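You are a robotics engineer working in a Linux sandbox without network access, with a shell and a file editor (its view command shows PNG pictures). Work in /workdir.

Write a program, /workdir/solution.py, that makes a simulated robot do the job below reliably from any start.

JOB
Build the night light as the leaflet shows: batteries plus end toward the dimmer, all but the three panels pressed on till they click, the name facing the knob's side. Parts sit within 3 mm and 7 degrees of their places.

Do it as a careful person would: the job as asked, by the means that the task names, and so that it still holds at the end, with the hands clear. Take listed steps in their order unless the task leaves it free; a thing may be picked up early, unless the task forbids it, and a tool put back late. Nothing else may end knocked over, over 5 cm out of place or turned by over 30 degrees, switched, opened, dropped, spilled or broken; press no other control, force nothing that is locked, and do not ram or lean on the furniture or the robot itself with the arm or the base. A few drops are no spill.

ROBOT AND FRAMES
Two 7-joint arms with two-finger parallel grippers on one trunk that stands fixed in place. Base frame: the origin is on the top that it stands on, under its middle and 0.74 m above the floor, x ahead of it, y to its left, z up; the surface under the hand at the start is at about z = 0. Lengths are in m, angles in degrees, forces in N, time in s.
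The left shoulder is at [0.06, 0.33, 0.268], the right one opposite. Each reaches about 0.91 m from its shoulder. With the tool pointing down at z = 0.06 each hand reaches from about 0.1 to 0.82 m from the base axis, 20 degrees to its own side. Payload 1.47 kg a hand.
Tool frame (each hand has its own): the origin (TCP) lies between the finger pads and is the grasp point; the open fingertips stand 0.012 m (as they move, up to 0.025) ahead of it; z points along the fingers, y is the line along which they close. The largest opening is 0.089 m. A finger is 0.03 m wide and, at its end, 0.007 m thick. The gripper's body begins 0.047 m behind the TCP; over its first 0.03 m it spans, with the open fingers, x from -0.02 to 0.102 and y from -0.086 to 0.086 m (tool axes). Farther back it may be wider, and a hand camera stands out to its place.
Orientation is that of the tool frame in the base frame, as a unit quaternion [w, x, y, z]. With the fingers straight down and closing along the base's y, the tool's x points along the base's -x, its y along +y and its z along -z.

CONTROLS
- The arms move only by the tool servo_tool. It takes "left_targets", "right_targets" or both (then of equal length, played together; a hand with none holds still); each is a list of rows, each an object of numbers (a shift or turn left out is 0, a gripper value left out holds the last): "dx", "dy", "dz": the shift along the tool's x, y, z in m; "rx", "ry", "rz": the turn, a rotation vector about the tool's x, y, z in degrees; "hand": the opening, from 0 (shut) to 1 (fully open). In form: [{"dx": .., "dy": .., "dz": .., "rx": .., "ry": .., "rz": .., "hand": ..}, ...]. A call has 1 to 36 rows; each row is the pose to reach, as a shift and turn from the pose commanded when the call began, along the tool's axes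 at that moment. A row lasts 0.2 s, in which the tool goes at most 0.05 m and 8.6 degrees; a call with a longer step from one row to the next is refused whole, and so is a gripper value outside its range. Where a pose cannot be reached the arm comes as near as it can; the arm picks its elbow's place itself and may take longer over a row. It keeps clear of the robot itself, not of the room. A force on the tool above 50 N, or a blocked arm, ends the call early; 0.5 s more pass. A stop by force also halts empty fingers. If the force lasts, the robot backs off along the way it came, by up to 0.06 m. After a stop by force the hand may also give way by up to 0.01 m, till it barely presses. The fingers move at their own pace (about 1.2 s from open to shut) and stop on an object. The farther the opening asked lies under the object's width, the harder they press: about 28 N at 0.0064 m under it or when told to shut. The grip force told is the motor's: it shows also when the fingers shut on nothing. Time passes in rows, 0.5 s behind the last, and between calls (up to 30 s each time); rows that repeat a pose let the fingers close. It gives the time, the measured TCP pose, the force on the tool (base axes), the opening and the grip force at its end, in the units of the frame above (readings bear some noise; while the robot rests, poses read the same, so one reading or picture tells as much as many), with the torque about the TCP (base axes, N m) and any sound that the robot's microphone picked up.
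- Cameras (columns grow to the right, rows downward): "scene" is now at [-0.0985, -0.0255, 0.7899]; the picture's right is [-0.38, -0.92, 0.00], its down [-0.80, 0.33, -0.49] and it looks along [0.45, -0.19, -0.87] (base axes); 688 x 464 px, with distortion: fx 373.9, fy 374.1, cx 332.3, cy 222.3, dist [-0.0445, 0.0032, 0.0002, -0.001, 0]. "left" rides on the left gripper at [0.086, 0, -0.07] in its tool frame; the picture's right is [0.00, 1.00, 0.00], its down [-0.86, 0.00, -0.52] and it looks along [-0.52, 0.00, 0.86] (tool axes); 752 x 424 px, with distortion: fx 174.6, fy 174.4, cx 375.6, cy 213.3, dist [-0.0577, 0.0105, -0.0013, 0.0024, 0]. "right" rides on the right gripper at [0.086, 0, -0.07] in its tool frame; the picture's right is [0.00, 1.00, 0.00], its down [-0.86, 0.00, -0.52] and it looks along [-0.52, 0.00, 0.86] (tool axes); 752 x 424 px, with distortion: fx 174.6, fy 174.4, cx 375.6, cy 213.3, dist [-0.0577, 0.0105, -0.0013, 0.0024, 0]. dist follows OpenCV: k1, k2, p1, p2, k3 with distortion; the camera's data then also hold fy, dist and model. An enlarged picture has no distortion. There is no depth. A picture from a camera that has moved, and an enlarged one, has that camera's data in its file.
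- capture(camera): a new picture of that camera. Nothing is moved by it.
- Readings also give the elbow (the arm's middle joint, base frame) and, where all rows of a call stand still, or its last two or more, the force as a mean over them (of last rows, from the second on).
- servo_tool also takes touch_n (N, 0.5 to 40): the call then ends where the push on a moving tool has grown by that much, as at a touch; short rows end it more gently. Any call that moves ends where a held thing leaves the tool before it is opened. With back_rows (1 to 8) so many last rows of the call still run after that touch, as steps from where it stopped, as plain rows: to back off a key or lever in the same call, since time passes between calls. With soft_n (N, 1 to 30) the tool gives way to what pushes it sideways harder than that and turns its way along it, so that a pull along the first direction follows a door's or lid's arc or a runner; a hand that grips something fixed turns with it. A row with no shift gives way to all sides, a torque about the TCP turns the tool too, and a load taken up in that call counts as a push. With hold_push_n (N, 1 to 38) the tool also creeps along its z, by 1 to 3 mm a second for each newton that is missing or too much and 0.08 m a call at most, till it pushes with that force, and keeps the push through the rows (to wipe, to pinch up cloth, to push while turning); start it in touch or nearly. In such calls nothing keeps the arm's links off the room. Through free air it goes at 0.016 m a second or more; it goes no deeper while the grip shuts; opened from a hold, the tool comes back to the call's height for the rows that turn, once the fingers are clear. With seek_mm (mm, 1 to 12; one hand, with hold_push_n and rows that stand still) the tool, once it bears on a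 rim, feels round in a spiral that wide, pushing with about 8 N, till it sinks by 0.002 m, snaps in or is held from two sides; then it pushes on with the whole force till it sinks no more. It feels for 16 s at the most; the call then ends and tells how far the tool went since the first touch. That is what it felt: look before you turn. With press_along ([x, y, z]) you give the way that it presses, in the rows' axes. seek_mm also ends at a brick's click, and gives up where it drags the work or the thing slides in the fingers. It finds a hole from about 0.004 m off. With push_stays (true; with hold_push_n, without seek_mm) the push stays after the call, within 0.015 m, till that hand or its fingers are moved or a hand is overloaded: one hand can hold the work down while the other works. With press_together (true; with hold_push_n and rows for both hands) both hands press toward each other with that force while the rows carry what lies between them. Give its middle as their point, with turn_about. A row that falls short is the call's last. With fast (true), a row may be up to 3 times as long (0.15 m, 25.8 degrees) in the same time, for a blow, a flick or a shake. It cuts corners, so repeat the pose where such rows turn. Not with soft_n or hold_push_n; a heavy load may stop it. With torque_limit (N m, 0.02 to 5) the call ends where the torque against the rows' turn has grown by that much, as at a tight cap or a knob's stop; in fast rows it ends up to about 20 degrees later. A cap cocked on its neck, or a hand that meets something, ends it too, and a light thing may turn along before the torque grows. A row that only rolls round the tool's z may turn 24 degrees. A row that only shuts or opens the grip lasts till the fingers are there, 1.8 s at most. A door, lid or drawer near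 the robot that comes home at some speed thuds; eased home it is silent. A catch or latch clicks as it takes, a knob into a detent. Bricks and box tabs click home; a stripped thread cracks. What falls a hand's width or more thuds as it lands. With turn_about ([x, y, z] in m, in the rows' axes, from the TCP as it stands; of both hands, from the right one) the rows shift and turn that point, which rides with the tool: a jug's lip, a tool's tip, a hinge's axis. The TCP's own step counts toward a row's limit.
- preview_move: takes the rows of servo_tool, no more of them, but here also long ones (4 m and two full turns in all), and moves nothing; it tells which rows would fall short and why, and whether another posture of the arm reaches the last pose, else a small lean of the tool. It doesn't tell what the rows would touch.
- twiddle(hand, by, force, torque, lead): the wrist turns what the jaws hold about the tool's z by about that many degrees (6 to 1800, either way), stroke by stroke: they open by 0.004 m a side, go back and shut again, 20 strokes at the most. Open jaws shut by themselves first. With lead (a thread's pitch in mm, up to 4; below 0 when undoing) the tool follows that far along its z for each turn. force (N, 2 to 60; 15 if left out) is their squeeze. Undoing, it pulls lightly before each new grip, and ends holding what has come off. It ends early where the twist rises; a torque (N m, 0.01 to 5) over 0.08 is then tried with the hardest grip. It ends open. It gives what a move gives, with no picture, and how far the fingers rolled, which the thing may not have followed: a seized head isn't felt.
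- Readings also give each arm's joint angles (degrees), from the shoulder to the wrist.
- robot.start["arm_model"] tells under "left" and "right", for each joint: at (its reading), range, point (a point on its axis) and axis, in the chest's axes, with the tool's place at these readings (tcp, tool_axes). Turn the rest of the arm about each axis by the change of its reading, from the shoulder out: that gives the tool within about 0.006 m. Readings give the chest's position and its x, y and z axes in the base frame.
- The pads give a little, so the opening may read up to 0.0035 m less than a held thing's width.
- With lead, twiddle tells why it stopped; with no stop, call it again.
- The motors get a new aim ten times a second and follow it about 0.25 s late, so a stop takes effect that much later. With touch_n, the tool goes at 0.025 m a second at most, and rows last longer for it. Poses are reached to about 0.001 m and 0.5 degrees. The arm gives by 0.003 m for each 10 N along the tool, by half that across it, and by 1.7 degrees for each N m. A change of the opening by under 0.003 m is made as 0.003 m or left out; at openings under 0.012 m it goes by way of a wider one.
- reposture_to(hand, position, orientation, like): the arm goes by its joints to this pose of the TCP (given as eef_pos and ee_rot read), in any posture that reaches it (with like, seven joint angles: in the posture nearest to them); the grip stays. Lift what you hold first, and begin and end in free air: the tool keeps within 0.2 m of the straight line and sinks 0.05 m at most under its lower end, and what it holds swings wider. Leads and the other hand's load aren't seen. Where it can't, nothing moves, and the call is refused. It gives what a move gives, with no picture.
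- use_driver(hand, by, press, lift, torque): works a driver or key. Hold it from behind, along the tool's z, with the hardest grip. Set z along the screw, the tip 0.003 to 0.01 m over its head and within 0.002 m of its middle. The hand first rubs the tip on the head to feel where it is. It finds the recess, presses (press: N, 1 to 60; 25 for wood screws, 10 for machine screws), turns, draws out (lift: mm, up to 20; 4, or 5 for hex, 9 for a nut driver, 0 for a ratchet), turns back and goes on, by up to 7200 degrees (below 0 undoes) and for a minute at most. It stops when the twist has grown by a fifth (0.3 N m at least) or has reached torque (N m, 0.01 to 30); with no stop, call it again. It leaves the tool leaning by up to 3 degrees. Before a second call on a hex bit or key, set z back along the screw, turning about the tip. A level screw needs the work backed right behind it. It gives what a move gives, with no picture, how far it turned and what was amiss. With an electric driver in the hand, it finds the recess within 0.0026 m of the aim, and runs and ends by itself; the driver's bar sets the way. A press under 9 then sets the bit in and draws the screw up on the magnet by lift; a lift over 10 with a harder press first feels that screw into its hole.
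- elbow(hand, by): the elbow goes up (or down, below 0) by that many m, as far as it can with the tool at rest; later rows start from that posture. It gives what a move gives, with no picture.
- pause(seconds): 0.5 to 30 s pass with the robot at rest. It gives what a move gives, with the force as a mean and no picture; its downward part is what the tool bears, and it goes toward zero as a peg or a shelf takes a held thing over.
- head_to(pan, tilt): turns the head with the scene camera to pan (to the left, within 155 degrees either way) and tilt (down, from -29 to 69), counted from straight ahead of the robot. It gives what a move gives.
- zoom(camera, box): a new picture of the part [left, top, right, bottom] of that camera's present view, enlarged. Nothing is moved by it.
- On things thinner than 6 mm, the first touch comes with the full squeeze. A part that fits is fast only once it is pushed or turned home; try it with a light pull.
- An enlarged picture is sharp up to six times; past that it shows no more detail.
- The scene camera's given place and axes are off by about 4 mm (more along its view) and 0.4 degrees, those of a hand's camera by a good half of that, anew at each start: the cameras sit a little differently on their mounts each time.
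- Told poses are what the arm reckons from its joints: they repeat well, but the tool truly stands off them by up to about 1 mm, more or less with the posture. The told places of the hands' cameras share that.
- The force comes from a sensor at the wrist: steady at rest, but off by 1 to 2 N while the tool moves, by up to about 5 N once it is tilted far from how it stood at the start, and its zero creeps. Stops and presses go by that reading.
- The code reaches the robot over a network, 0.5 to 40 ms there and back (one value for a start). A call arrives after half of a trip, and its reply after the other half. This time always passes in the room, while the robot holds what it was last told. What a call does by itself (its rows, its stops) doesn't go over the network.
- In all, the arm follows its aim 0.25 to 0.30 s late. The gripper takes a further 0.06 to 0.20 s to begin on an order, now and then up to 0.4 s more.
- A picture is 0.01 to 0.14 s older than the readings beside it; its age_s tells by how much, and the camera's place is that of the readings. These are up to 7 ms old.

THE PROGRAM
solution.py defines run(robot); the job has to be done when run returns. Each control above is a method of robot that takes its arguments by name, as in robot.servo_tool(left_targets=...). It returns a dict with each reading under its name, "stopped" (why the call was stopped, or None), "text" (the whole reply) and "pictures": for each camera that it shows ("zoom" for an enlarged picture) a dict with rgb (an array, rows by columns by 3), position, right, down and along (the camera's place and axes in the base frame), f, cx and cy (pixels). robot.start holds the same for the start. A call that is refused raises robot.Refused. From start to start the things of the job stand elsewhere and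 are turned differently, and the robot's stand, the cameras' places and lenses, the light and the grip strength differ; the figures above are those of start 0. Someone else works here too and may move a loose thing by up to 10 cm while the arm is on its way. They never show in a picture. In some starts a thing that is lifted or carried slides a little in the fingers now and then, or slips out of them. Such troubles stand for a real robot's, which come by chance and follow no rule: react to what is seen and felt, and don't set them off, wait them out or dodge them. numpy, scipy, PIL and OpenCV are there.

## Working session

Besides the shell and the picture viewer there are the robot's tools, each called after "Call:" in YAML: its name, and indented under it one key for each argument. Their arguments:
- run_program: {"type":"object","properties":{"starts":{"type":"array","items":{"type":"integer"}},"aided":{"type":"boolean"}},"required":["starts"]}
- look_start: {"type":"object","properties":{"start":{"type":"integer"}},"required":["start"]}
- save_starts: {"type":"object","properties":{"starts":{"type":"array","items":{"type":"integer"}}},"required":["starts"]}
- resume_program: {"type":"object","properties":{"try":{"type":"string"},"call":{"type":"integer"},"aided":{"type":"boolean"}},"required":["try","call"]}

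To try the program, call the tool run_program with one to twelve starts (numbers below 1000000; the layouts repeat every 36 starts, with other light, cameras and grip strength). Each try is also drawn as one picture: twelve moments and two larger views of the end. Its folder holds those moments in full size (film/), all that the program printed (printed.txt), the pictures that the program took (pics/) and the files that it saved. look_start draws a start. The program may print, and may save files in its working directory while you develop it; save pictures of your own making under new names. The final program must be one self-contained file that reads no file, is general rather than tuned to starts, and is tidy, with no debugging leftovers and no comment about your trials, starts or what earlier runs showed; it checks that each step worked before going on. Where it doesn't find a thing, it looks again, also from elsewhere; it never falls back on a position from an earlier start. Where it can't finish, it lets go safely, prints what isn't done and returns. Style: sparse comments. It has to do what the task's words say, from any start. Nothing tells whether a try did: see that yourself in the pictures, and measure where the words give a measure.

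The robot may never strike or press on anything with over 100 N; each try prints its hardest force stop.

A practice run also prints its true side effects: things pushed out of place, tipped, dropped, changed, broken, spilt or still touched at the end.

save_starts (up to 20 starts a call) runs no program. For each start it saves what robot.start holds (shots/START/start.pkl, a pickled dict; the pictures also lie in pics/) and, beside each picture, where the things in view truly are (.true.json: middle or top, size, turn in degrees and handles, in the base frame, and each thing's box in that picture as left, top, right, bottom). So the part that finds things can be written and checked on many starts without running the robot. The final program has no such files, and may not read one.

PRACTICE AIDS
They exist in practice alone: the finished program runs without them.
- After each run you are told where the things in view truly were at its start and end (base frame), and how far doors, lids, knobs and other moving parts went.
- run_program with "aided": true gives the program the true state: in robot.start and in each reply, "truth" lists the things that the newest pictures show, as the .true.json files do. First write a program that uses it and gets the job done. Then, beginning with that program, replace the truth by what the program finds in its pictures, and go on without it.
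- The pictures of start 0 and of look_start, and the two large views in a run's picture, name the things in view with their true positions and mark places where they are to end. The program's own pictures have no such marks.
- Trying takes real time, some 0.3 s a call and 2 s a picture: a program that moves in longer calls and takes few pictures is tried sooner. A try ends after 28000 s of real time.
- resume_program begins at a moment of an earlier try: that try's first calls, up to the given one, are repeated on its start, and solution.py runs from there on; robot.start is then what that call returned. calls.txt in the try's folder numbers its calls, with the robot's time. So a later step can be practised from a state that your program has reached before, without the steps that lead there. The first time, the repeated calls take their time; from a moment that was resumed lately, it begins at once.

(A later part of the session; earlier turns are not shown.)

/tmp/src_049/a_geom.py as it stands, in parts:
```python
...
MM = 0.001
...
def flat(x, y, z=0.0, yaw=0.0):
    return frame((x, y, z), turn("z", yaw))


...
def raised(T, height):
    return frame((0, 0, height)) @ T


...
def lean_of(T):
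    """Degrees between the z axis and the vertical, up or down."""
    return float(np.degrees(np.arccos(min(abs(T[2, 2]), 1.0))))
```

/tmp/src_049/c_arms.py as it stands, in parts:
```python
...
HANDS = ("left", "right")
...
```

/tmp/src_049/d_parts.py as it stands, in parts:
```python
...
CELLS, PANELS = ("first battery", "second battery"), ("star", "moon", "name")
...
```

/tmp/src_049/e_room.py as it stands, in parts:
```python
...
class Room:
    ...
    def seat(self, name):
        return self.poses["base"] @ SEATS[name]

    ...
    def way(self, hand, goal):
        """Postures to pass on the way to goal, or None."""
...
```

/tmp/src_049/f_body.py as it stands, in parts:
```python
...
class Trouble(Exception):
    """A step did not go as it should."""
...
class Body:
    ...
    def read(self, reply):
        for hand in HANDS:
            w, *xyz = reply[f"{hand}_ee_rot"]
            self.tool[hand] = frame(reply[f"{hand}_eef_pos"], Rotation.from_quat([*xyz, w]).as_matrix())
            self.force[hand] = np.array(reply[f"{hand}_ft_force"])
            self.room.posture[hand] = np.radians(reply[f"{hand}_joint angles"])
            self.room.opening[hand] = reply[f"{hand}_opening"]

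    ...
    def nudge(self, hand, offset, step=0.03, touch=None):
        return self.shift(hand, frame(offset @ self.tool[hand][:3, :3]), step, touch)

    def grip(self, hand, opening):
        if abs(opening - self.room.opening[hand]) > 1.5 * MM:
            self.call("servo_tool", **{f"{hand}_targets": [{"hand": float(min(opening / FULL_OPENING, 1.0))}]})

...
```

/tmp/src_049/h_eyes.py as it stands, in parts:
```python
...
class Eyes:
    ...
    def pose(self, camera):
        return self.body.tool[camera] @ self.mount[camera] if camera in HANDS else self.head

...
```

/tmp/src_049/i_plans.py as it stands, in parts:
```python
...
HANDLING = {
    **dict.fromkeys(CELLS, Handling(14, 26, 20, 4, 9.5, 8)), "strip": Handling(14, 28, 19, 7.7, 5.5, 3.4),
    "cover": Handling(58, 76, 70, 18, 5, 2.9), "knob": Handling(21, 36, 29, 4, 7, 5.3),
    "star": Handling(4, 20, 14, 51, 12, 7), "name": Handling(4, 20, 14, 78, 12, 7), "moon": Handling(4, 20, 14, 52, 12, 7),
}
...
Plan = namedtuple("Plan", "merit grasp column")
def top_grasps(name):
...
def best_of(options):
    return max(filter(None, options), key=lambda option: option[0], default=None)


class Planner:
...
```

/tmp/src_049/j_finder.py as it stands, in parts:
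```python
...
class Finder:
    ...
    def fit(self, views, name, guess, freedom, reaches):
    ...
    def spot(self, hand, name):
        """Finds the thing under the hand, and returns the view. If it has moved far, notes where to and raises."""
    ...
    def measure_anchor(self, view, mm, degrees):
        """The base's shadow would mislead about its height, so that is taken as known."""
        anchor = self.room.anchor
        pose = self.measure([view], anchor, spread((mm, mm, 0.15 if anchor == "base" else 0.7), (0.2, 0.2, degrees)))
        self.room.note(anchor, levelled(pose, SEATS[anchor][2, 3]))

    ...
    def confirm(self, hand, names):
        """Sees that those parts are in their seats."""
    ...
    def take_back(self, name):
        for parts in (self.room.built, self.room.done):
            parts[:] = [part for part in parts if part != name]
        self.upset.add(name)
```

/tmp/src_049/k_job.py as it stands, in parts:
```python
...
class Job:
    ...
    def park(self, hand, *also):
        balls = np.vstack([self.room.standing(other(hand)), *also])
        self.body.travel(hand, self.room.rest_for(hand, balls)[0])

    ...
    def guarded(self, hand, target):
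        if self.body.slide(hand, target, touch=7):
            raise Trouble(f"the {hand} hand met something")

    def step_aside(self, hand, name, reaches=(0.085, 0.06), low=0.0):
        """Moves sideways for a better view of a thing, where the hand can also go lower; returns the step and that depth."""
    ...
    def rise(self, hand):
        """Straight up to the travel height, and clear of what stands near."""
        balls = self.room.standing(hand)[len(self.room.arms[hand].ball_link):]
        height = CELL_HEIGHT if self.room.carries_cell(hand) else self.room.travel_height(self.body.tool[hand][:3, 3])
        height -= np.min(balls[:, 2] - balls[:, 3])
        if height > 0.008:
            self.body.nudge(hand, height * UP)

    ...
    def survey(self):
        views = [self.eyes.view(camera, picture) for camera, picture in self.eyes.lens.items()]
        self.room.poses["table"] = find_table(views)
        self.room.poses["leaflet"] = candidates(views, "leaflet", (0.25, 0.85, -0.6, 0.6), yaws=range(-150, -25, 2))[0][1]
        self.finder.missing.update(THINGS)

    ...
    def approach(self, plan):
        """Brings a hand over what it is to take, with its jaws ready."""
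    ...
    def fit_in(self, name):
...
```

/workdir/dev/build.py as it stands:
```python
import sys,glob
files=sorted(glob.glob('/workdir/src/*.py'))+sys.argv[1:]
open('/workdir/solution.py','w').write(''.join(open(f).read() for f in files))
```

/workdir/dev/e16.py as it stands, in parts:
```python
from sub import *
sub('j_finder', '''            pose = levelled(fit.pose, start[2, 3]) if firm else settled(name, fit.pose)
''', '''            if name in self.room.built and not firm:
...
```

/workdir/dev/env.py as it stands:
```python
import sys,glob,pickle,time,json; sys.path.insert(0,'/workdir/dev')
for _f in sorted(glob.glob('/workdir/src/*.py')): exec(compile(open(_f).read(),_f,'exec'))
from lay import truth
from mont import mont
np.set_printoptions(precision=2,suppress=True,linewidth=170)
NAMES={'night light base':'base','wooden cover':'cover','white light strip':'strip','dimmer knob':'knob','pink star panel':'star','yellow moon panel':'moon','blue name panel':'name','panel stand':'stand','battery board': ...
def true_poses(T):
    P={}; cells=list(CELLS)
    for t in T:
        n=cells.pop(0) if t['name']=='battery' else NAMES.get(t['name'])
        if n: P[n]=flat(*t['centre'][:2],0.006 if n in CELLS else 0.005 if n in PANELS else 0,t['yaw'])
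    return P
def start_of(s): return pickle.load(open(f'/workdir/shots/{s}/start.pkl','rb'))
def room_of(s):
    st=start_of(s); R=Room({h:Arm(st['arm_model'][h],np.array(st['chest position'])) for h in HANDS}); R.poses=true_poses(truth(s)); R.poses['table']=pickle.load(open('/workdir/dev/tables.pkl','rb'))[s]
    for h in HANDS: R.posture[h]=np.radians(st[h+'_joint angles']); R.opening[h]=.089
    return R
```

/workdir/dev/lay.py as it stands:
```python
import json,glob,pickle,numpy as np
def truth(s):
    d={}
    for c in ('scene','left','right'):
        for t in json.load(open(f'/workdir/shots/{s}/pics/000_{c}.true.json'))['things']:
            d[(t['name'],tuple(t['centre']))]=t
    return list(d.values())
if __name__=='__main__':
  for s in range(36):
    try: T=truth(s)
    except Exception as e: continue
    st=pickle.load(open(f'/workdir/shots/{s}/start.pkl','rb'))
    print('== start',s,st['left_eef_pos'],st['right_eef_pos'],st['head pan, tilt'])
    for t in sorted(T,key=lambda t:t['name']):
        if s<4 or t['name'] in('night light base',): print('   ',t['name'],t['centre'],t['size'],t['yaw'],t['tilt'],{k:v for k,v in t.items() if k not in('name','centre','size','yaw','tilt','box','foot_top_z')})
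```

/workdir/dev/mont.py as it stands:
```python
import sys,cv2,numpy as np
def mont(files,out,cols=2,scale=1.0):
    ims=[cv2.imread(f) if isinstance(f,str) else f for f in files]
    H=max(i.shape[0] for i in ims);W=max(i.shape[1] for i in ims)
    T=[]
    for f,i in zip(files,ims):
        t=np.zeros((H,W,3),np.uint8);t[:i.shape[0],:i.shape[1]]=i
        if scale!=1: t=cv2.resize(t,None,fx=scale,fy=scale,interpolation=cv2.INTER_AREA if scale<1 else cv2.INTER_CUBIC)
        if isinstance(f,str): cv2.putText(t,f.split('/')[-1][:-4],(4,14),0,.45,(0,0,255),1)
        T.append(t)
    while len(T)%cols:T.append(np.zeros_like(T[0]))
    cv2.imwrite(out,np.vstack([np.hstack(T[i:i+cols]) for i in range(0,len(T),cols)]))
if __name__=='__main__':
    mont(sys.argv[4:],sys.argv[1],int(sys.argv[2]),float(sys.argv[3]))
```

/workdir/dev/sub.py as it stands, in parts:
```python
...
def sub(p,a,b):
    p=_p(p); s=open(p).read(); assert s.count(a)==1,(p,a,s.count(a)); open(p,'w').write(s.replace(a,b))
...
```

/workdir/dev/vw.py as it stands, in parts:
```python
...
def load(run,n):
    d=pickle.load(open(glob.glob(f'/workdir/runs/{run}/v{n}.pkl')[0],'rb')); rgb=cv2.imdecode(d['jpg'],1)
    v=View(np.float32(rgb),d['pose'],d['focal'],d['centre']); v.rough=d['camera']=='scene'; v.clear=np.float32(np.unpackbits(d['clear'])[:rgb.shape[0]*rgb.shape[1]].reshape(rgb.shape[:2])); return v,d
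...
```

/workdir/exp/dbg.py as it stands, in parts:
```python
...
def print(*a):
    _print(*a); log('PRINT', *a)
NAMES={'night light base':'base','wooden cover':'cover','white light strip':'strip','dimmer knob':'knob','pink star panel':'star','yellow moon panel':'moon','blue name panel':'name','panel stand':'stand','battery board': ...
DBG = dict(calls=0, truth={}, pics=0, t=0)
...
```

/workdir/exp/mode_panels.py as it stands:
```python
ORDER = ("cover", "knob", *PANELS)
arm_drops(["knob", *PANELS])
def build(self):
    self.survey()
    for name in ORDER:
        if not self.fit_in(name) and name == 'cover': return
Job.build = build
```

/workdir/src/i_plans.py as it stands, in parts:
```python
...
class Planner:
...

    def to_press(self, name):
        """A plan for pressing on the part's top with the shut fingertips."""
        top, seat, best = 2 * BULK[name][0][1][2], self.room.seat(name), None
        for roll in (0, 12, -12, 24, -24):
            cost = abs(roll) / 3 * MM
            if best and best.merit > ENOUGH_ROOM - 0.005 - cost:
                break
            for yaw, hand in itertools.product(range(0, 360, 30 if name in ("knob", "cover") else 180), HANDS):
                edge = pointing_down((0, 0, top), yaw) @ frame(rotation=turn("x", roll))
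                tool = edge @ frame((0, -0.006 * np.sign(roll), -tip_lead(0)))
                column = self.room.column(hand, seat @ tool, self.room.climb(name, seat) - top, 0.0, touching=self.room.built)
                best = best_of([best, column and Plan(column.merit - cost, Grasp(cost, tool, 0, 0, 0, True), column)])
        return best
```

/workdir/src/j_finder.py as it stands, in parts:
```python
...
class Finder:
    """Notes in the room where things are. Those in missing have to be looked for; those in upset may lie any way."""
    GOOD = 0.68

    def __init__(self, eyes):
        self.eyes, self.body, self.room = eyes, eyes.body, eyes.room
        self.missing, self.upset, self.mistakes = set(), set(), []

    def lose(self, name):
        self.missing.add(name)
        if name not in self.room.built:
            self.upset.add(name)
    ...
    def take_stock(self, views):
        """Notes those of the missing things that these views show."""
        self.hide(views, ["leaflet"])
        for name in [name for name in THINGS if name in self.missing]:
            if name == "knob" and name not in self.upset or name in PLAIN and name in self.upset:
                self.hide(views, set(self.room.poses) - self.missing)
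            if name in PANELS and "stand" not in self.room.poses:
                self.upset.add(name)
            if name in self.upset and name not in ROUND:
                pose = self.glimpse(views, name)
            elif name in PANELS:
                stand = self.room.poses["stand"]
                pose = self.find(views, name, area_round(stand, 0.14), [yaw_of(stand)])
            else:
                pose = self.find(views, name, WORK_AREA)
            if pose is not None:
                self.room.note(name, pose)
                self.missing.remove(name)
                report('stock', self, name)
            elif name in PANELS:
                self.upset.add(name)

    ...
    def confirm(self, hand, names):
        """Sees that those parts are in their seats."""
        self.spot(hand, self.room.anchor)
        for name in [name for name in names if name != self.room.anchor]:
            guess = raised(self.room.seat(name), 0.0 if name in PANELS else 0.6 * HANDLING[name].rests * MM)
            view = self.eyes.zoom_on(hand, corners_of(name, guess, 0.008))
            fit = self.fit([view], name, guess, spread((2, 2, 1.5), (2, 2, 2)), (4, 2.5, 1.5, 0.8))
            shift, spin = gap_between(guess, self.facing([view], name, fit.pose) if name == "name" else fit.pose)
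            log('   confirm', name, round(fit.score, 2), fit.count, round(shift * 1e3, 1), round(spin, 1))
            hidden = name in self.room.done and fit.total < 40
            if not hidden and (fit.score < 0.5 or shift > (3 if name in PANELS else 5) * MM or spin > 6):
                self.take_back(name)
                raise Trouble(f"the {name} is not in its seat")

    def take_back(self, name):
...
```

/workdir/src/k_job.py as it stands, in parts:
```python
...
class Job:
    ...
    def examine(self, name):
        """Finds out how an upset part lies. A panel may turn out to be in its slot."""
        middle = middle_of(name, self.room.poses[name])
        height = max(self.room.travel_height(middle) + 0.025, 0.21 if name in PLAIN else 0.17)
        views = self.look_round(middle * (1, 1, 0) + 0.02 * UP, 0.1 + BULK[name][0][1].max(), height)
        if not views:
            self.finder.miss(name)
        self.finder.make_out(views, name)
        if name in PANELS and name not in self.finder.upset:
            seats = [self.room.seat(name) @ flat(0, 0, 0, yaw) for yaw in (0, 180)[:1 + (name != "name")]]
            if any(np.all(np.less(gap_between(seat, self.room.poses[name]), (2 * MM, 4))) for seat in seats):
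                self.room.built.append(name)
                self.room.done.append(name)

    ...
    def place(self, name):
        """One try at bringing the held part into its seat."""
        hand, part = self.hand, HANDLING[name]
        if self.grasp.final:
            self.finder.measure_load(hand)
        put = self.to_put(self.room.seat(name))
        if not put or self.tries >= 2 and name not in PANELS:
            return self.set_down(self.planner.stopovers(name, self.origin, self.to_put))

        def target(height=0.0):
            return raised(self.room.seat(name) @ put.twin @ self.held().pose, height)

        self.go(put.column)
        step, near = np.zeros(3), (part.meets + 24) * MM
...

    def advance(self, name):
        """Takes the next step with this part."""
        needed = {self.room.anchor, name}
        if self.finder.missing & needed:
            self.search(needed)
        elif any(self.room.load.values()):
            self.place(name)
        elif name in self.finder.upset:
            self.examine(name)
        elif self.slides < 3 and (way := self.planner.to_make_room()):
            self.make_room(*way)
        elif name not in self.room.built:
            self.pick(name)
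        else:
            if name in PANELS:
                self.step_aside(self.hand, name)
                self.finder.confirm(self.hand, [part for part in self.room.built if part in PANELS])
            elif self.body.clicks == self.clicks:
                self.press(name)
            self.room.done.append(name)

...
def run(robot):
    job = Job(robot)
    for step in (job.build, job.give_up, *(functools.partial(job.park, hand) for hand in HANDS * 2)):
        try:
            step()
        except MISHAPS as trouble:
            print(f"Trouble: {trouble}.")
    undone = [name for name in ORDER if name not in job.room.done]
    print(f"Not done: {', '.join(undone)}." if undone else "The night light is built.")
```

```bash
cd /workdir && cat dev/sub.py && cat > dev/e21.py <<'EOF'
from sub import *
sub('j_finder','''    """Notes in the room where things are. Those in missing have to be looked for; those in upset may lie any way."""
''','''    """Notes in the room where things are. Those in missing have to be looked for; those in upset may lie any way.
    A panel can lean in its slot; those in upright were seen not to."""
''')
sub('j_finder','self.missing, self.upset, self.mistakes = set(), set(), []','self.missing, self.upset, self.upright, self.mistakes = set(), set(), set(), []')
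sub('j_finder','''            hidden = name in self.room.done and fit.total < 40
            if not hidden and (fit.score < 0.5 or shift > (3 if name in PANELS else 5) * MM or spin > 6):
                self.take_back(name)
                raise Trouble(f"the {name} is not in its seat")
''','''            if name in self.room.done and fit.total < 40:
                continue
            self.upright.discard(name)
            if fit.score < 0.5 or shift > (4 if name in PANELS else 5) * MM or spin > 6.5:
                self.take_back(name)
                raise Trouble(f"the {name} is not in its seat")
            if fit.total >= 40 and abs(fit.pose[2, 1]) < np.sin(np.radians(1.8)):
                self.upright.add(name)
''')
sub('i_plans','''    def to_press(self, name):''','''    def to_straighten(self, name):
        """A plan for bringing the open jaws down round a panel that leans in its slot."""
        plans = []
        for grasp, hand in itertools.product((grasp._replace(entry=0.03) for grasp in top_grasps(name)), HANDS):
            column = self.column(name, self.room.seat(name), hand, grasp, loaded=False)
            plans.append(column and Plan(column.merit - grasp.cost, grasp, column))
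        return best_of(plans)

    def to_press(self, name):''')
sub('k_job','(2 * MM, 4))) for seat in seats','(3 * MM, 6.5))) for seat in seats')
sub('k_job','''        hand, part = self.hand, HANDLING[name]
        if self.grasp.final:
''','''        hand, part = self.hand, HANDLING[name]
        self.finder.upright.clear()
        if self.grasp.final:
''')
sub('k_job','''    def advance(self, name):''','''    def straighten(self, name):
        """Stands a panel upright in its slot by narrowing the jaws round it, without gripping it."""
        plan = self.planner.to_straighten(name)
        if not plan:
            raise Trouble(f"no hand reaches the {name} to straighten it")
        hand = self.hand = plan.column.hand
        log('plan straighten', name, hand, round(plan.merit * 1e3, 1), round(lean_of(plan.grasp.pose)))
        self.approach(plan)
        self.finder.measure_anchor(self.finder.spot(hand, self.room.anchor), 2, 1)
        for height in (0.045, 0.004, 0.0):
            self.guarded(hand, raised(self.room.seat(name) @ plan.grasp.pose, height))
        for opening in (0.007, plan.grasp.entry):
            self.body.grip(hand, opening)
        self.rise(hand)

    def check_panels(self, name):
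        self.step_aside(self.hand, name)
        self.finder.confirm(self.hand, [part for part in self.room.built if part in PANELS])

    def advance(self, name):''')
sub('k_job','''        else:
            if name in PANELS:
                self.step_aside(self.hand, name)
                self.finder.confirm(self.hand, [part for part in self.room.built if part in PANELS])
''','''        elif name in self.room.done:
            self.straighten(name)
            self.check_panels(name)
        else:
            if name in PANELS:
                self.check_panels(name)
''')
sub('k_job','''    def build(self):
        self.survey()
        for name in ORDER + 2 * PANELS:
            fitted = name in self.room.done or self.fit_in(name)
''','''    def is_finished(self, name):
        return name in self.room.done and (name not in PANELS or name in self.finder.upright)

    def build(self):
        self.survey()
        for name in ORDER + 3 * PANELS:
            fitted = self.is_finished(name) or self.fit_in(name)
''')
sub('k_job','if name not in job.room.done]','if not job.is_finished(name)]')
EOF
cd dev && PYTHONPATH=.:$PYTHONPATH python3 e21.py && cd .. && cat exp/mode_panels.py exp/mode_cells.py exp/quiet.py; sed -n 45,100p src/e_room.py
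```

```text
import glob
def _p(p): return '/workdir/'+p if '/' in p else glob.glob(f'/workdir/src/{p}*.py')[0]
def sub(p,a,b):
    p=_p(p); s=open(p).read(); assert s.count(a)==1,(p,a,s.count(a)); open(p,'w').write(s.replace(a,b))
def between(p,a,b,new):
    p=_p(p); s=open(p).read(); i=s.index(a); j=s.index(b,i+1) if b else len(s); open(p,'w').write(s[:i]+new+s[j:])
ORDER = ("cover", "knob", *PANELS)
arm_drops(["knob", *PANELS])
def build(self):
    self.survey()
    for name in ORDER:
        if not self.fit_in(name) and name == 'cover': return
Job.build = build


# debug: lets each battery fall three times over the base; only the batteries are fitted
RNG = np.random.default_rng(); LEFT = dict.fromkeys(CELLS, 3)
_look_close = Job.look_close
def look_close(self, name):
    if LEFT.get(name):
        LEFT[name] -= 1; hand = self.hand
        self.body.nudge(hand, [*RNG.uniform(-0.014, 0.014, 2), RNG.uniform(0, 0.025)])
        log('DROP', name, self.body.tool[hand][:3, 3].round(3), 0)
        self.body.grip(hand, 0.021); self.body.call('pause', seconds=0.5); self.body.grip(hand, 0)
        raise Trouble('left the tool')
    _look_close(self, name)
Job.look_close = look_close
def run(robot):
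    job = Job(robot); job.survey()
    _print([job.fit_in(name) or job.fit_in(name) for name in CELLS], LEFT)
    for hand in HANDS: job.park(hand)
_print = lambda *a, _p=_print, **k: _p(*a, **k) if k or not str(a[0]).startswith('Trouble') else None


def awkwardness(q):
    degrees = np.degrees(np.abs(q))
    near_limits = (12 * np.maximum(degrees[:, 6] - 156, 0) + 12 * np.maximum(degrees[:, 3] - 170, 0)
                   + 6 * np.maximum(-np.degrees(q[:, 1]) - 60, 0))
    return (degrees[:, 2] + 2 * degrees[:, 4] + near_limits + 100 * (q[:, 5] < 0.1)) / 100


class Room:
    """What stands where, as far as it is known, and how clear of it an arm can move."""

    def __init__(self, arms):
        self.arms = arms
        self.poses, self.posture, self.opening = {}, {}, {}
        self.built, self.done = ["base"], []
        self.load = dict.fromkeys(HANDS)
        self.barred = {hand: [] for hand in HANDS}
        self.random = np.random.default_rng(0)

    @property
    def anchor(self):
        """The part by which the night light is seen."""
        return "cover" if "cover" in self.built else "base"

    def seat(self, name):
        return self.poses["base"] @ SEATS[name]

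    def is_seated(self, name, pose):
        """Whether a part in that pose is about where it, or its like, belongs."""
        if name in CELLS and abs(pose[:3, 0] @ self.poses["base"][:3, 1]) > 0.3:
            return False
        return any(gap_between(pose, self.seat(like))[0] < 0.012 for like in ORDER if SOLIDS[like] is SOLIDS[name])

    def lies_over(self, pose, name):
        return name in self.poses and np.all(np.abs(apply(inv(self.poses[name]), pose[:3, 3])[:2]) < BULK[name][0][1][:2])

    def is_covered(self):
        """Whether the cover lies loose on the base and hides it."""
        return self.anchor == "base" and "cover" in self.poses and self.lies_over(self.poses["cover"], "base")

    def is_cornered(self, pose):
        """Whether that place is behind a wall or among what stands in the table's far corners."""
        table = [(self.poses["table"] @ place, half) for place, half in BULK["table"]]
        return box_gaps(pose[None, None, :3, 3], 0.0, table)[0] <= 0

    def carries_cell(self, hand):
        return bool(self.load[hand]) and self.load[hand][0] in CELLS

    def riders(self, name):
        """What moves along with a thing: the rest of the night light, or a holder and all in it."""
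        if name == self.anchor:
            return [rider for rider in self.built if rider != name]
        holder = name in self.poses and holder_of(name, self.poses[name])
        return [rider for rider, pose in self.poses.items()
                if holder and rider != name and holder in (rider, holder_of(rider, pose))]
```

Call:
save_starts:
  starts: [510,511,514,516,517,518,520,521]

```text
shots/510: start.pkl, pics/000_scene.true.json, pics/000_right.true.json, pics/000_left.true.json
shots/511: start.pkl, pics/000_scene.true.json, pics/000_right.true.json, pics/000_left.true.json
shots/514: start.pkl, pics/000_scene.true.json, pics/000_right.true.json, pics/000_left.true.json
shots/516: start.pkl, pics/000_scene.true.json, pics/000_right.true.json, pics/000_left.true.json
shots/517: start.pkl, pics/000_scene.true.json, pics/000_right.true.json, pics/000_left.true.json
shots/518: start.pkl, pics/000_scene.true.json, pics/000_right.true.json, pics/000_left.true.json
shots/520: start.pkl, pics/000_scene.true.json, pics/000_right.true.json, pics/000_left.true.json
shots/521: start.pkl, pics/000_scene.true.json, pics/000_right.true.json, pics/000_left.true.json
```

```bash
cd /workdir && cat > exp/mode_lean.py <<'EOF'


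# debug: resumed at the end of a finished try; tips panels on purpose, then lets the job's rounds stand them up
import glob, types
def truth_now(job):
    T = {}
    for cam in ('left', 'right', 'scene'):
        T.update({NAMES.get(t['name']): t for t in job.body.robot.capture(camera=cam).get('truth', [])})
    return T
def tilts(job):
    T = truth_now(job); return {n: T[n]['tilt'] for n in PANELS if n in T}
def run(robot):
    now = robot.start; T = {}
    for cam in ('left', 'right', 'scene'):
        T.update({NAMES.get(t['name']): t for t in robot.capture(camera=cam).get('truth', [])})
    import json
    def match(s):
        t = [t for t in json.load(open(f'/workdir/shots/{s}/pics/000_scene.true.json'))]
        return t
    starts = {s: pickle.load(open(f'/workdir/shots/{s}/start.pkl', 'rb')) for s in ENDS}
    s = min(ENDS, key=lambda s: np.linalg.norm(np.subtract(ENDS[s], T['cover']['centre'][:2])))
    robot.start = starts[s]
    job = Job(robot); job.survey(); job.body.read(now); job.finder.missing.clear()
    room = job.room
    room.poses['base'] = flat(*T['cover']['centre'][:2], 0, T['cover']['yaw'])
    for n in ('stand', 'board'):
        if n in T: room.poses[n] = flat(*T[n]['centre'][:2], 0, T[n]['yaw'])
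    for n in ORDER: room.poses[n] = room.seat(n)
    room.built += list(ORDER); room.done += list(ORDER)
    rng = np.random.default_rng(s); job.survey = lambda: None
    for trial in range(2):
        for name in PANELS:
            plan = job.planner.to_straighten(name)
            if not plan: _print('no plan', name); continue
            hand = job.hand = plan.column.hand; job.approach(plan)
            job.finder.measure_anchor(job.finder.spot(hand, 'cover'), 2, 1)
            aim = room.seat(name) @ plan.grasp.pose
            for h in (0.045, 0): job.guarded(hand, raised(aim, h))
            job.body.nudge(hand, room.seat(name)[:3, 1] * rng.choice((-1, 1)) * (13 + (7 if name == 'name' else 5)) * MM, step=0.004)
            job.guarded(hand, aim); job.rise(hand)
        before = tilts(job); job.finder.upright.clear()
        job.check_panels('name'); seen = sorted(job.finder.upright); calls = DBG['calls']
        job.build()
        _print(s, 'tipped', before, 'seen upright', seen, '->', tilts(job), 'upright', sorted(job.finder.upright), 'calls', DBG['calls'] - calls)
    for hand in HANDS: job.park(hand)
    _print(tilts(job))
ENDS = {510: (.392, -.119), 511: (.229, -.222), 514: (.204, -.264), 516: (.133, -.155), 517: (.237, -.18), 518: (.313, -.037), 520: (.199, -.082), 521: (.241, -.163)}
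EOF
sed -i '/import json/,/return t$/d' exp/mode_lean.py; python3 dev/build.py exp/dbg.py exp/mode_lean.py; cat > dev/t_straight.py <<'EOF'
from env import *
for s in range(36):
    R=room_of(s); P=Planner(R)
    for n in ORDER: R.poses[n]=R.seat(n)
    R.built+=list(ORDER); t=time.time(); out=[]
    for n in PANELS:
        p=P.to_straighten(n); out.append(p and f'{p.column.hand[0]} {p.merit*1e3:.0f} t{lean_of(p.grasp.pose):.0f}')
    print(s,out,round(time.time()-t,1),flush=True)
EOF
cd dev && OMP_NUM_THREADS=1 python3 t_straight.py
```

```text
0 ['l 19 t0', 'r 19 t0', 'l 20 t0'] 1.7
1 ['l 15 t0', 'l 19 t0', 'l 19 t0'] 1.6
2 ['l 18 t0', 'l 19 t0', 'l 19 t0'] 1.6
3 ['l 19 t0', 'l 19 t0', 'l 20 t0'] 2.0
4 ['l 20 t0', 'l 19 t0', 'l 20 t0'] 1.7
5 ['r 19 t0', 'l 19 t0', 'r 18 t0'] 1.8
6 ['l 19 t0', 'l 19 t0', 'l 20 t0'] 1.8
7 ['l 19 t0', 'r 18 t0', 'l 19 t0'] 1.7
8 ['l 20 t0', 'l 19 t0', 'l 20 t0'] 1.8
9 ['l 19 t0', 'r 19 t0', 'r 19 t0'] 1.9
10 ['l 7 t15', 'l 19 t0', 'l 19 t0'] 1.5
11 ['r 19 t0', 'r 19 t0', 'l 19 t0'] 1.7
12 ['r -4 t30', 'r 18 t0', 'r 16 t15'] 1.6
13 ['l 19 t0', 'l 19 t0', 'l 19 t0'] 1.6
14 ['l 19 t0', 'r 20 t0', 'r 20 t0'] 1.8
15 ['l 20 t0', 'l 19 t0', 'l 20 t0'] 1.7
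16 ['r 19 t0', 'r 19 t0', 'r 19 t0'] 2.0
17 ['l 19 t0', 'l 19 t0', 'l 20 t0'] 1.6
18 ['l 19 t0', 'r 19 t0', 'r 19 t0'] 1.6
19 ['r 19 t0', 'r 20 t0', 'r 20 t0'] 1.7
20 ['r 19 t0', 'l 19 t0', 'l 19 t0'] 1.6
21 ['l 19 t0', 'l 19 t0', 'l 20 t0'] 1.5
22 ['r 19 t0', 'l 19 t0', 'r 19 t0'] 1.7
23 ['l 19 t0', 'l 19 t0', 'l 19 t0'] 1.3
24 ['r 19 t0', 'l 19 t0', 'l 19 t0'] 1.7
25 ['r 19 t0', 'r 19 t0', 'r 20 t0'] 1.7
26 ['r 19 t0', 'l 19 t0', 'l 19 t0'] 1.6
27 ['r 19 t0', 'r 19 t0', 'r 19 t0'] 1.8
28 ['l 19 t0', 'r 19 t0', 'l 19 t0'] 1.6
29 ['l 20 t0', 'l 19 t0', 'l 19 t0'] 1.5
30 ['r 19 t0', 'l 19 t0', 'l 19 t0'] 2.1
31 ['l 19 t0', 'l 19 t0', 'l 20 t0'] 1.8
32 ['l 19 t0', 'l 18 t0', 'l 19 t0'] 1.5
33 ['l 19 t0', 'r 19 t0', 'l 19 t0'] 1.6
34 ['l 18 t0', 'r 19 t0', 'r 19 t0'] 1.7
35 ['l 19 t0', 'l 19 t0', 'l 19 t0'] 1.6
```

Call:
resume_program:
  try: "049_start510"
  call: 571
  aided: true

```text
start 510: the program ran to its end; ended at 848 s after 153 calls; force stops 0; side effects: none; picture: runs/058_start510/film.png
truly, at the start (base frame, m): night light base middle [0.393, -0.121, 0.026], turned -82.0 degrees; yellow moon panel middle [0.406, -0.432, 0.046], turned -80.0 degrees; blue name panel middle [0.423, -0.526, 0.06], turned -80.0 degrees; pink star panel middle [0.394, -0.358, 0.046], turned -80.0 degrees; battery middle [0.242, -0.079, 0.013], turned -98.0 degrees; battery middle [0.292, -0.086, 0.013], turned -98.0 degrees; white light strip middle [0.276, -0.232, 0.007], turned 67.0 degrees; wooden cover middle [0.217, -0.429, 0.018], turned 104.0 degrees; dimmer knob middle [0.29, 0.074, 0.009], turned 152.0 degrees; panel stand middle [0.41, -0.452, 0.009], turned -80.0 degrees; leaflet middle [0.596, -0.106, 0.133], turned -90.0 degrees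; battery board middle [0.266, -0.082, 0.005], turned -98.0 degrees
truly, at the end (base frame, m): night light base middle [0.392, -0.119, 0.026], turned -82.0 degrees; yellow moon panel middle [0.396, -0.054, 0.073], turned -82.0 degrees; blue name panel middle [0.405, -0.118, 0.087], turned -82.0 degrees; pink star panel middle [0.414, -0.181, 0.073], turned -82.0 degrees; wooden cover middle [0.392, -0.119, 0.026], turned -82.0 degrees; dimmer knob middle [0.391, -0.188, 0.053], turned 103.0 degrees
510 tipped {'star': 0, 'moon': 5, 'name': 5} seen upright ['star'] -> {'star': 0, 'moon': 1, 'name': 0} upright ['moon', 'name', 'star'] calls 30
510 tipped {'star': 0, 'moon': 5, 'name': 5} seen upright ['star'] -> {'star': 0, 'moon': 0, 'name': 0} upright ['moon', 'name', 'star'] calls 30
{'star': 0, 'moon': 0, 'name': 0}
```

Call:
resume_program:
  try: "049_start516"
  call: 637
  aided: true

```text
start 516: the program ran to its end; ended at 1028 s after 193 calls; force stops 0; side effects: none; picture: runs/059_start516/film.png
truly, at the start (base frame, m): night light base middle [0.124, -0.172, 0.026], turned -88.0 degrees; yellow moon panel middle [0.311, -0.351, 0.046], turned -109.0 degrees; blue name panel middle [0.28, -0.441, 0.06], turned -109.0 degrees; pink star panel middle [0.336, -0.281, 0.046], turned -109.0 degrees; battery middle [0.226, 0.019, 0.013], turned -91.0 degrees; battery middle [0.276, 0.018, 0.013], turned -91.0 degrees; white light strip middle [0.431, 0.153, 0.007], turned 72.0 degrees; wooden cover middle [0.303, -0.143, 0.018], turned -169.0 degrees; dimmer knob middle [0.148, 0.145, 0.009], turned 163.0 degrees; leaflet middle [0.591, -0.218, 0.133], turned -90.0 degrees; panel stand middle [0.305, -0.37, 0.009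], turned -109.0 degrees; battery board middle [0.25, 0.018, 0.005], turned -91.0 degrees; pillar candle middle [0.6, -0.75, 0.055], turned -83.0 degrees; stock carton middle [0.6, 0.39, 0.04], turned -97.0 degrees
truly, at the end (base frame, m): night light base middle [0.133, -0.155, 0.026], turned -88.0 degrees; yellow moon panel middle [0.144, -0.09, 0.073], turned -88.0 degrees; blue name panel middle [0.146, -0.154, 0.087], turned -88.0 degrees; pink star panel middle [0.148, -0.218, 0.073], turned -88.0 degrees; wooden cover middle [0.133, -0.155, 0.026], turned -88.0 degrees; dimmer knob middle [0.124, -0.223, 0.053], turned -162.0 degrees
516 tipped {'star': 0, 'moon': 5, 'name': 5} seen upright ['star'] -> {'star': 0, 'moon': 0, 'name': 0} upright ['moon', 'name', 'star'] calls 39
516 tipped {'star': 0, 'moon': 5, 'name': 5} seen upright ['star'] -> {'star': 0, 'moon': 0, 'name': 0} upright ['moon', 'name', 'star'] calls 39
{'star': 0, 'moon': 0, 'name': 0}
```

```bash
cd /workdir && sed -i "s/(13 + (7 if name == 'name' else 5))/(13 + (7.5 if name == 'name' else 7 if name == 'star' else 5.5))/" exp/mode_lean.py && python3 dev/build.py exp/dbg.py exp/mode_lean.py
```

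```text
(no output)
```

Call:
resume_program:
  try: "049_start514"
  call: 693
  aided: true

```text
start 514: the program ran to its end; ended at 1113 s after 181 calls; force stops 0; side effects: none; picture: runs/060_start514/film.png
truly, at the start (base frame, m): night light base middle [0.204, -0.263, 0.026], turned -102.0 degrees; yellow moon panel middle [0.346, -0.493, 0.046], turned -95.0 degrees; blue name panel middle [0.338, -0.587, 0.06], turned -95.0 degrees; pink star panel middle [0.353, -0.418, 0.046], turned -95.0 degrees; battery middle [0.252, -0.095, 0.013], turned -72.0 degrees; battery middle [0.3, -0.079, 0.013], turned -72.0 degrees; white light strip middle [0.368, -0.263, 0.007], turned 99.0 degrees; wooden cover middle [0.16, -0.487, 0.018], turned -41.0 degrees; dimmer knob middle [0.276, 0.01, 0.009], turned 57.0 degrees; battery board middle [0.275, -0.088, 0.005], turned -72.0 degrees; leaflet middle [0.609, -0.299, 0.133], turned -98.0 degrees; panel stand middle [0.345, -0.513, 0.009], turned -95.0 degrees; stock carton middle [0.65, 0.29, 0.04], turned -97.0 degrees
truly, at the end (base frame, m): night light base middle [0.204, -0.264, 0.026], turned -102.0 degrees; yellow moon panel middle [0.229, -0.204, 0.073], turned -102.0 degrees; blue name panel middle [0.217, -0.266, 0.087], turned -102.0 degrees; pink star panel middle [0.204, -0.329, 0.073], turned -102.0 degrees; wooden cover middle [0.204, -0.264, 0.026], turned -102.0 degrees; dimmer knob middle [0.179, -0.328, 0.053], turned 98.0 degrees
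514 tipped {'star': 0, 'moon': 5, 'name': 5} seen upright ['star'] -> {'star': 0, 'moon': 0, 'name': 0} upright ['moon', 'name', 'star'] calls 32
514 tipped {'star': 5, 'moon': 5, 'name': 5} seen upright [] -> {'star': 0, 'moon': 0, 'name': 0} upright ['moon', 'name', 'star'] calls 51
{'star': 0, 'moon': 0, 'name': 0}
```

Call:
resume_program:
  try: "049_start518"
  call: 755
  aided: true

```text
start 518: the program ran to its end; ended at 1209 s after 173 calls; force stops 0; side effects: none; picture: runs/061_start518/film.png
truly, at the start (base frame, m): night light base middle [0.314, -0.037, 0.026], turned -4.0 degrees; yellow moon panel middle [0.341, -0.204, 0.046], turned -81.0 degrees; blue name panel middle [0.356, -0.298, 0.06], turned -81.0 degrees; pink star panel middle [0.33, -0.13, 0.046], turned -81.0 degrees; battery middle [0.083, 0.165, 0.013], turned -74.0 degrees; battery middle [0.131, 0.179, 0.013], turned -74.0 degrees; white light strip middle [0.226, 0.338, 0.007], turned -72.0 degrees; wooden cover middle [0.079, -0.124, 0.018], turned 14.0 degrees; dimmer knob middle [0.339, 0.154, 0.009], turned -143.0 degrees; leaflet middle [0.539, 0.034, 0.133], turned -93.0 degrees; panel stand middle [0.344, -0.224, 0.009], turned -81.0 degrees; stock carton middle [0.6, 0.54, 0.04], turned -97.0 degrees; battery board middle [0.106, 0.171, 0.005], turned -74.0 degrees
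truly, at the end (base frame, m): night light base middle [0.313, -0.037, 0.026], turned -4.0 degrees; yellow moon panel middle [0.25, -0.02, 0.073], turned -4.0 degrees; blue name panel middle [0.313, -0.025, 0.087], turned -4.0 degrees; pink star panel middle [0.378, -0.029, 0.073], turned -4.0 degrees; wooden cover middle [0.313, -0.037, 0.026], turned -4.0 degrees; dimmer knob middle [0.38, -0.053, 0.053], turned 131.0 degrees
518 tipped {'star': 0, 'moon': 5, 'name': 5} seen upright ['star'] -> {'star': 0, 'moon': 0, 'name': 0} upright ['moon', 'name', 'star'] calls 32
518 tipped {'star': 0, 'moon': 1, 'name': 5} seen upright ['moon'] -> {'star': 0, 'moon': 0, 'name': 0} upright ['moon', 'name', 'star'] calls 41
{'star': 0, 'moon': 0, 'name': 0}
```

Call:
resume_program:
  try: "049_start516"
  call: 637
  aided: true

```text
start 516: the program ran to its end; ended at 1030 s after 191 calls; force stops 0; side effects: none; picture: runs/062_start516/film.png
truly, at the start (base frame, m): night light base middle [0.124, -0.172, 0.026], turned -88.0 degrees; yellow moon panel middle [0.311, -0.351, 0.046], turned -109.0 degrees; blue name panel middle [0.28, -0.441, 0.06], turned -109.0 degrees; pink star panel middle [0.336, -0.281, 0.046], turned -109.0 degrees; battery middle [0.226, 0.019, 0.013], turned -91.0 degrees; battery middle [0.276, 0.018, 0.013], turned -91.0 degrees; white light strip middle [0.431, 0.153, 0.007], turned 72.0 degrees; wooden cover middle [0.303, -0.143, 0.018], turned -169.0 degrees; dimmer knob middle [0.148, 0.145, 0.009], turned 163.0 degrees; leaflet middle [0.591, -0.218, 0.133], turned -90.0 degrees; panel stand middle [0.305, -0.37, 0.009], turned -109.0 degrees; battery board middle [0.25, 0.018, 0.005], turned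 -91.0 degrees; pillar candle middle [0.6, -0.75, 0.055], turned -83.0 degrees; stock carton middle [0.6, 0.39, 0.04], turned -97.0 degrees
truly, at the end (base frame, m): night light base middle [0.133, -0.155, 0.026], turned -88.0 degrees; yellow moon panel middle [0.144, -0.09, 0.073], turned -88.0 degrees; blue name panel middle [0.146, -0.154, 0.087], turned -88.0 degrees; pink star panel middle [0.148, -0.218, 0.073], turned -88.0 degrees; wooden cover middle [0.133, -0.155, 0.026], turned -88.0 degrees; dimmer knob middle [0.124, -0.223, 0.053], turned -162.0 degrees
516 tipped {'star': 0, 'moon': 5, 'name': 5} seen upright ['star'] -> {'star': 0, 'moon': 0, 'name': 0} upright ['moon', 'name', 'star'] calls 38
516 tipped {'star': 0, 'moon': 5, 'name': 5} seen upright ['star'] -> {'star': 0, 'moon': 0, 'name': 0} upright ['moon', 'name', 'star'] calls 39
{'star': 0, 'moon': 0, 'name': 0}
```

```bash
cd /workdir && python3 dev/final.py && cp solution.py /tmp/final_063.py && cp -r src /tmp/src_063
```

```text
unused top ['run']
unused methods []
unused attrs set()
2420 lines; longest [127, 127, 127, 127, 128, 128, 129, 129] over 130: 0
```

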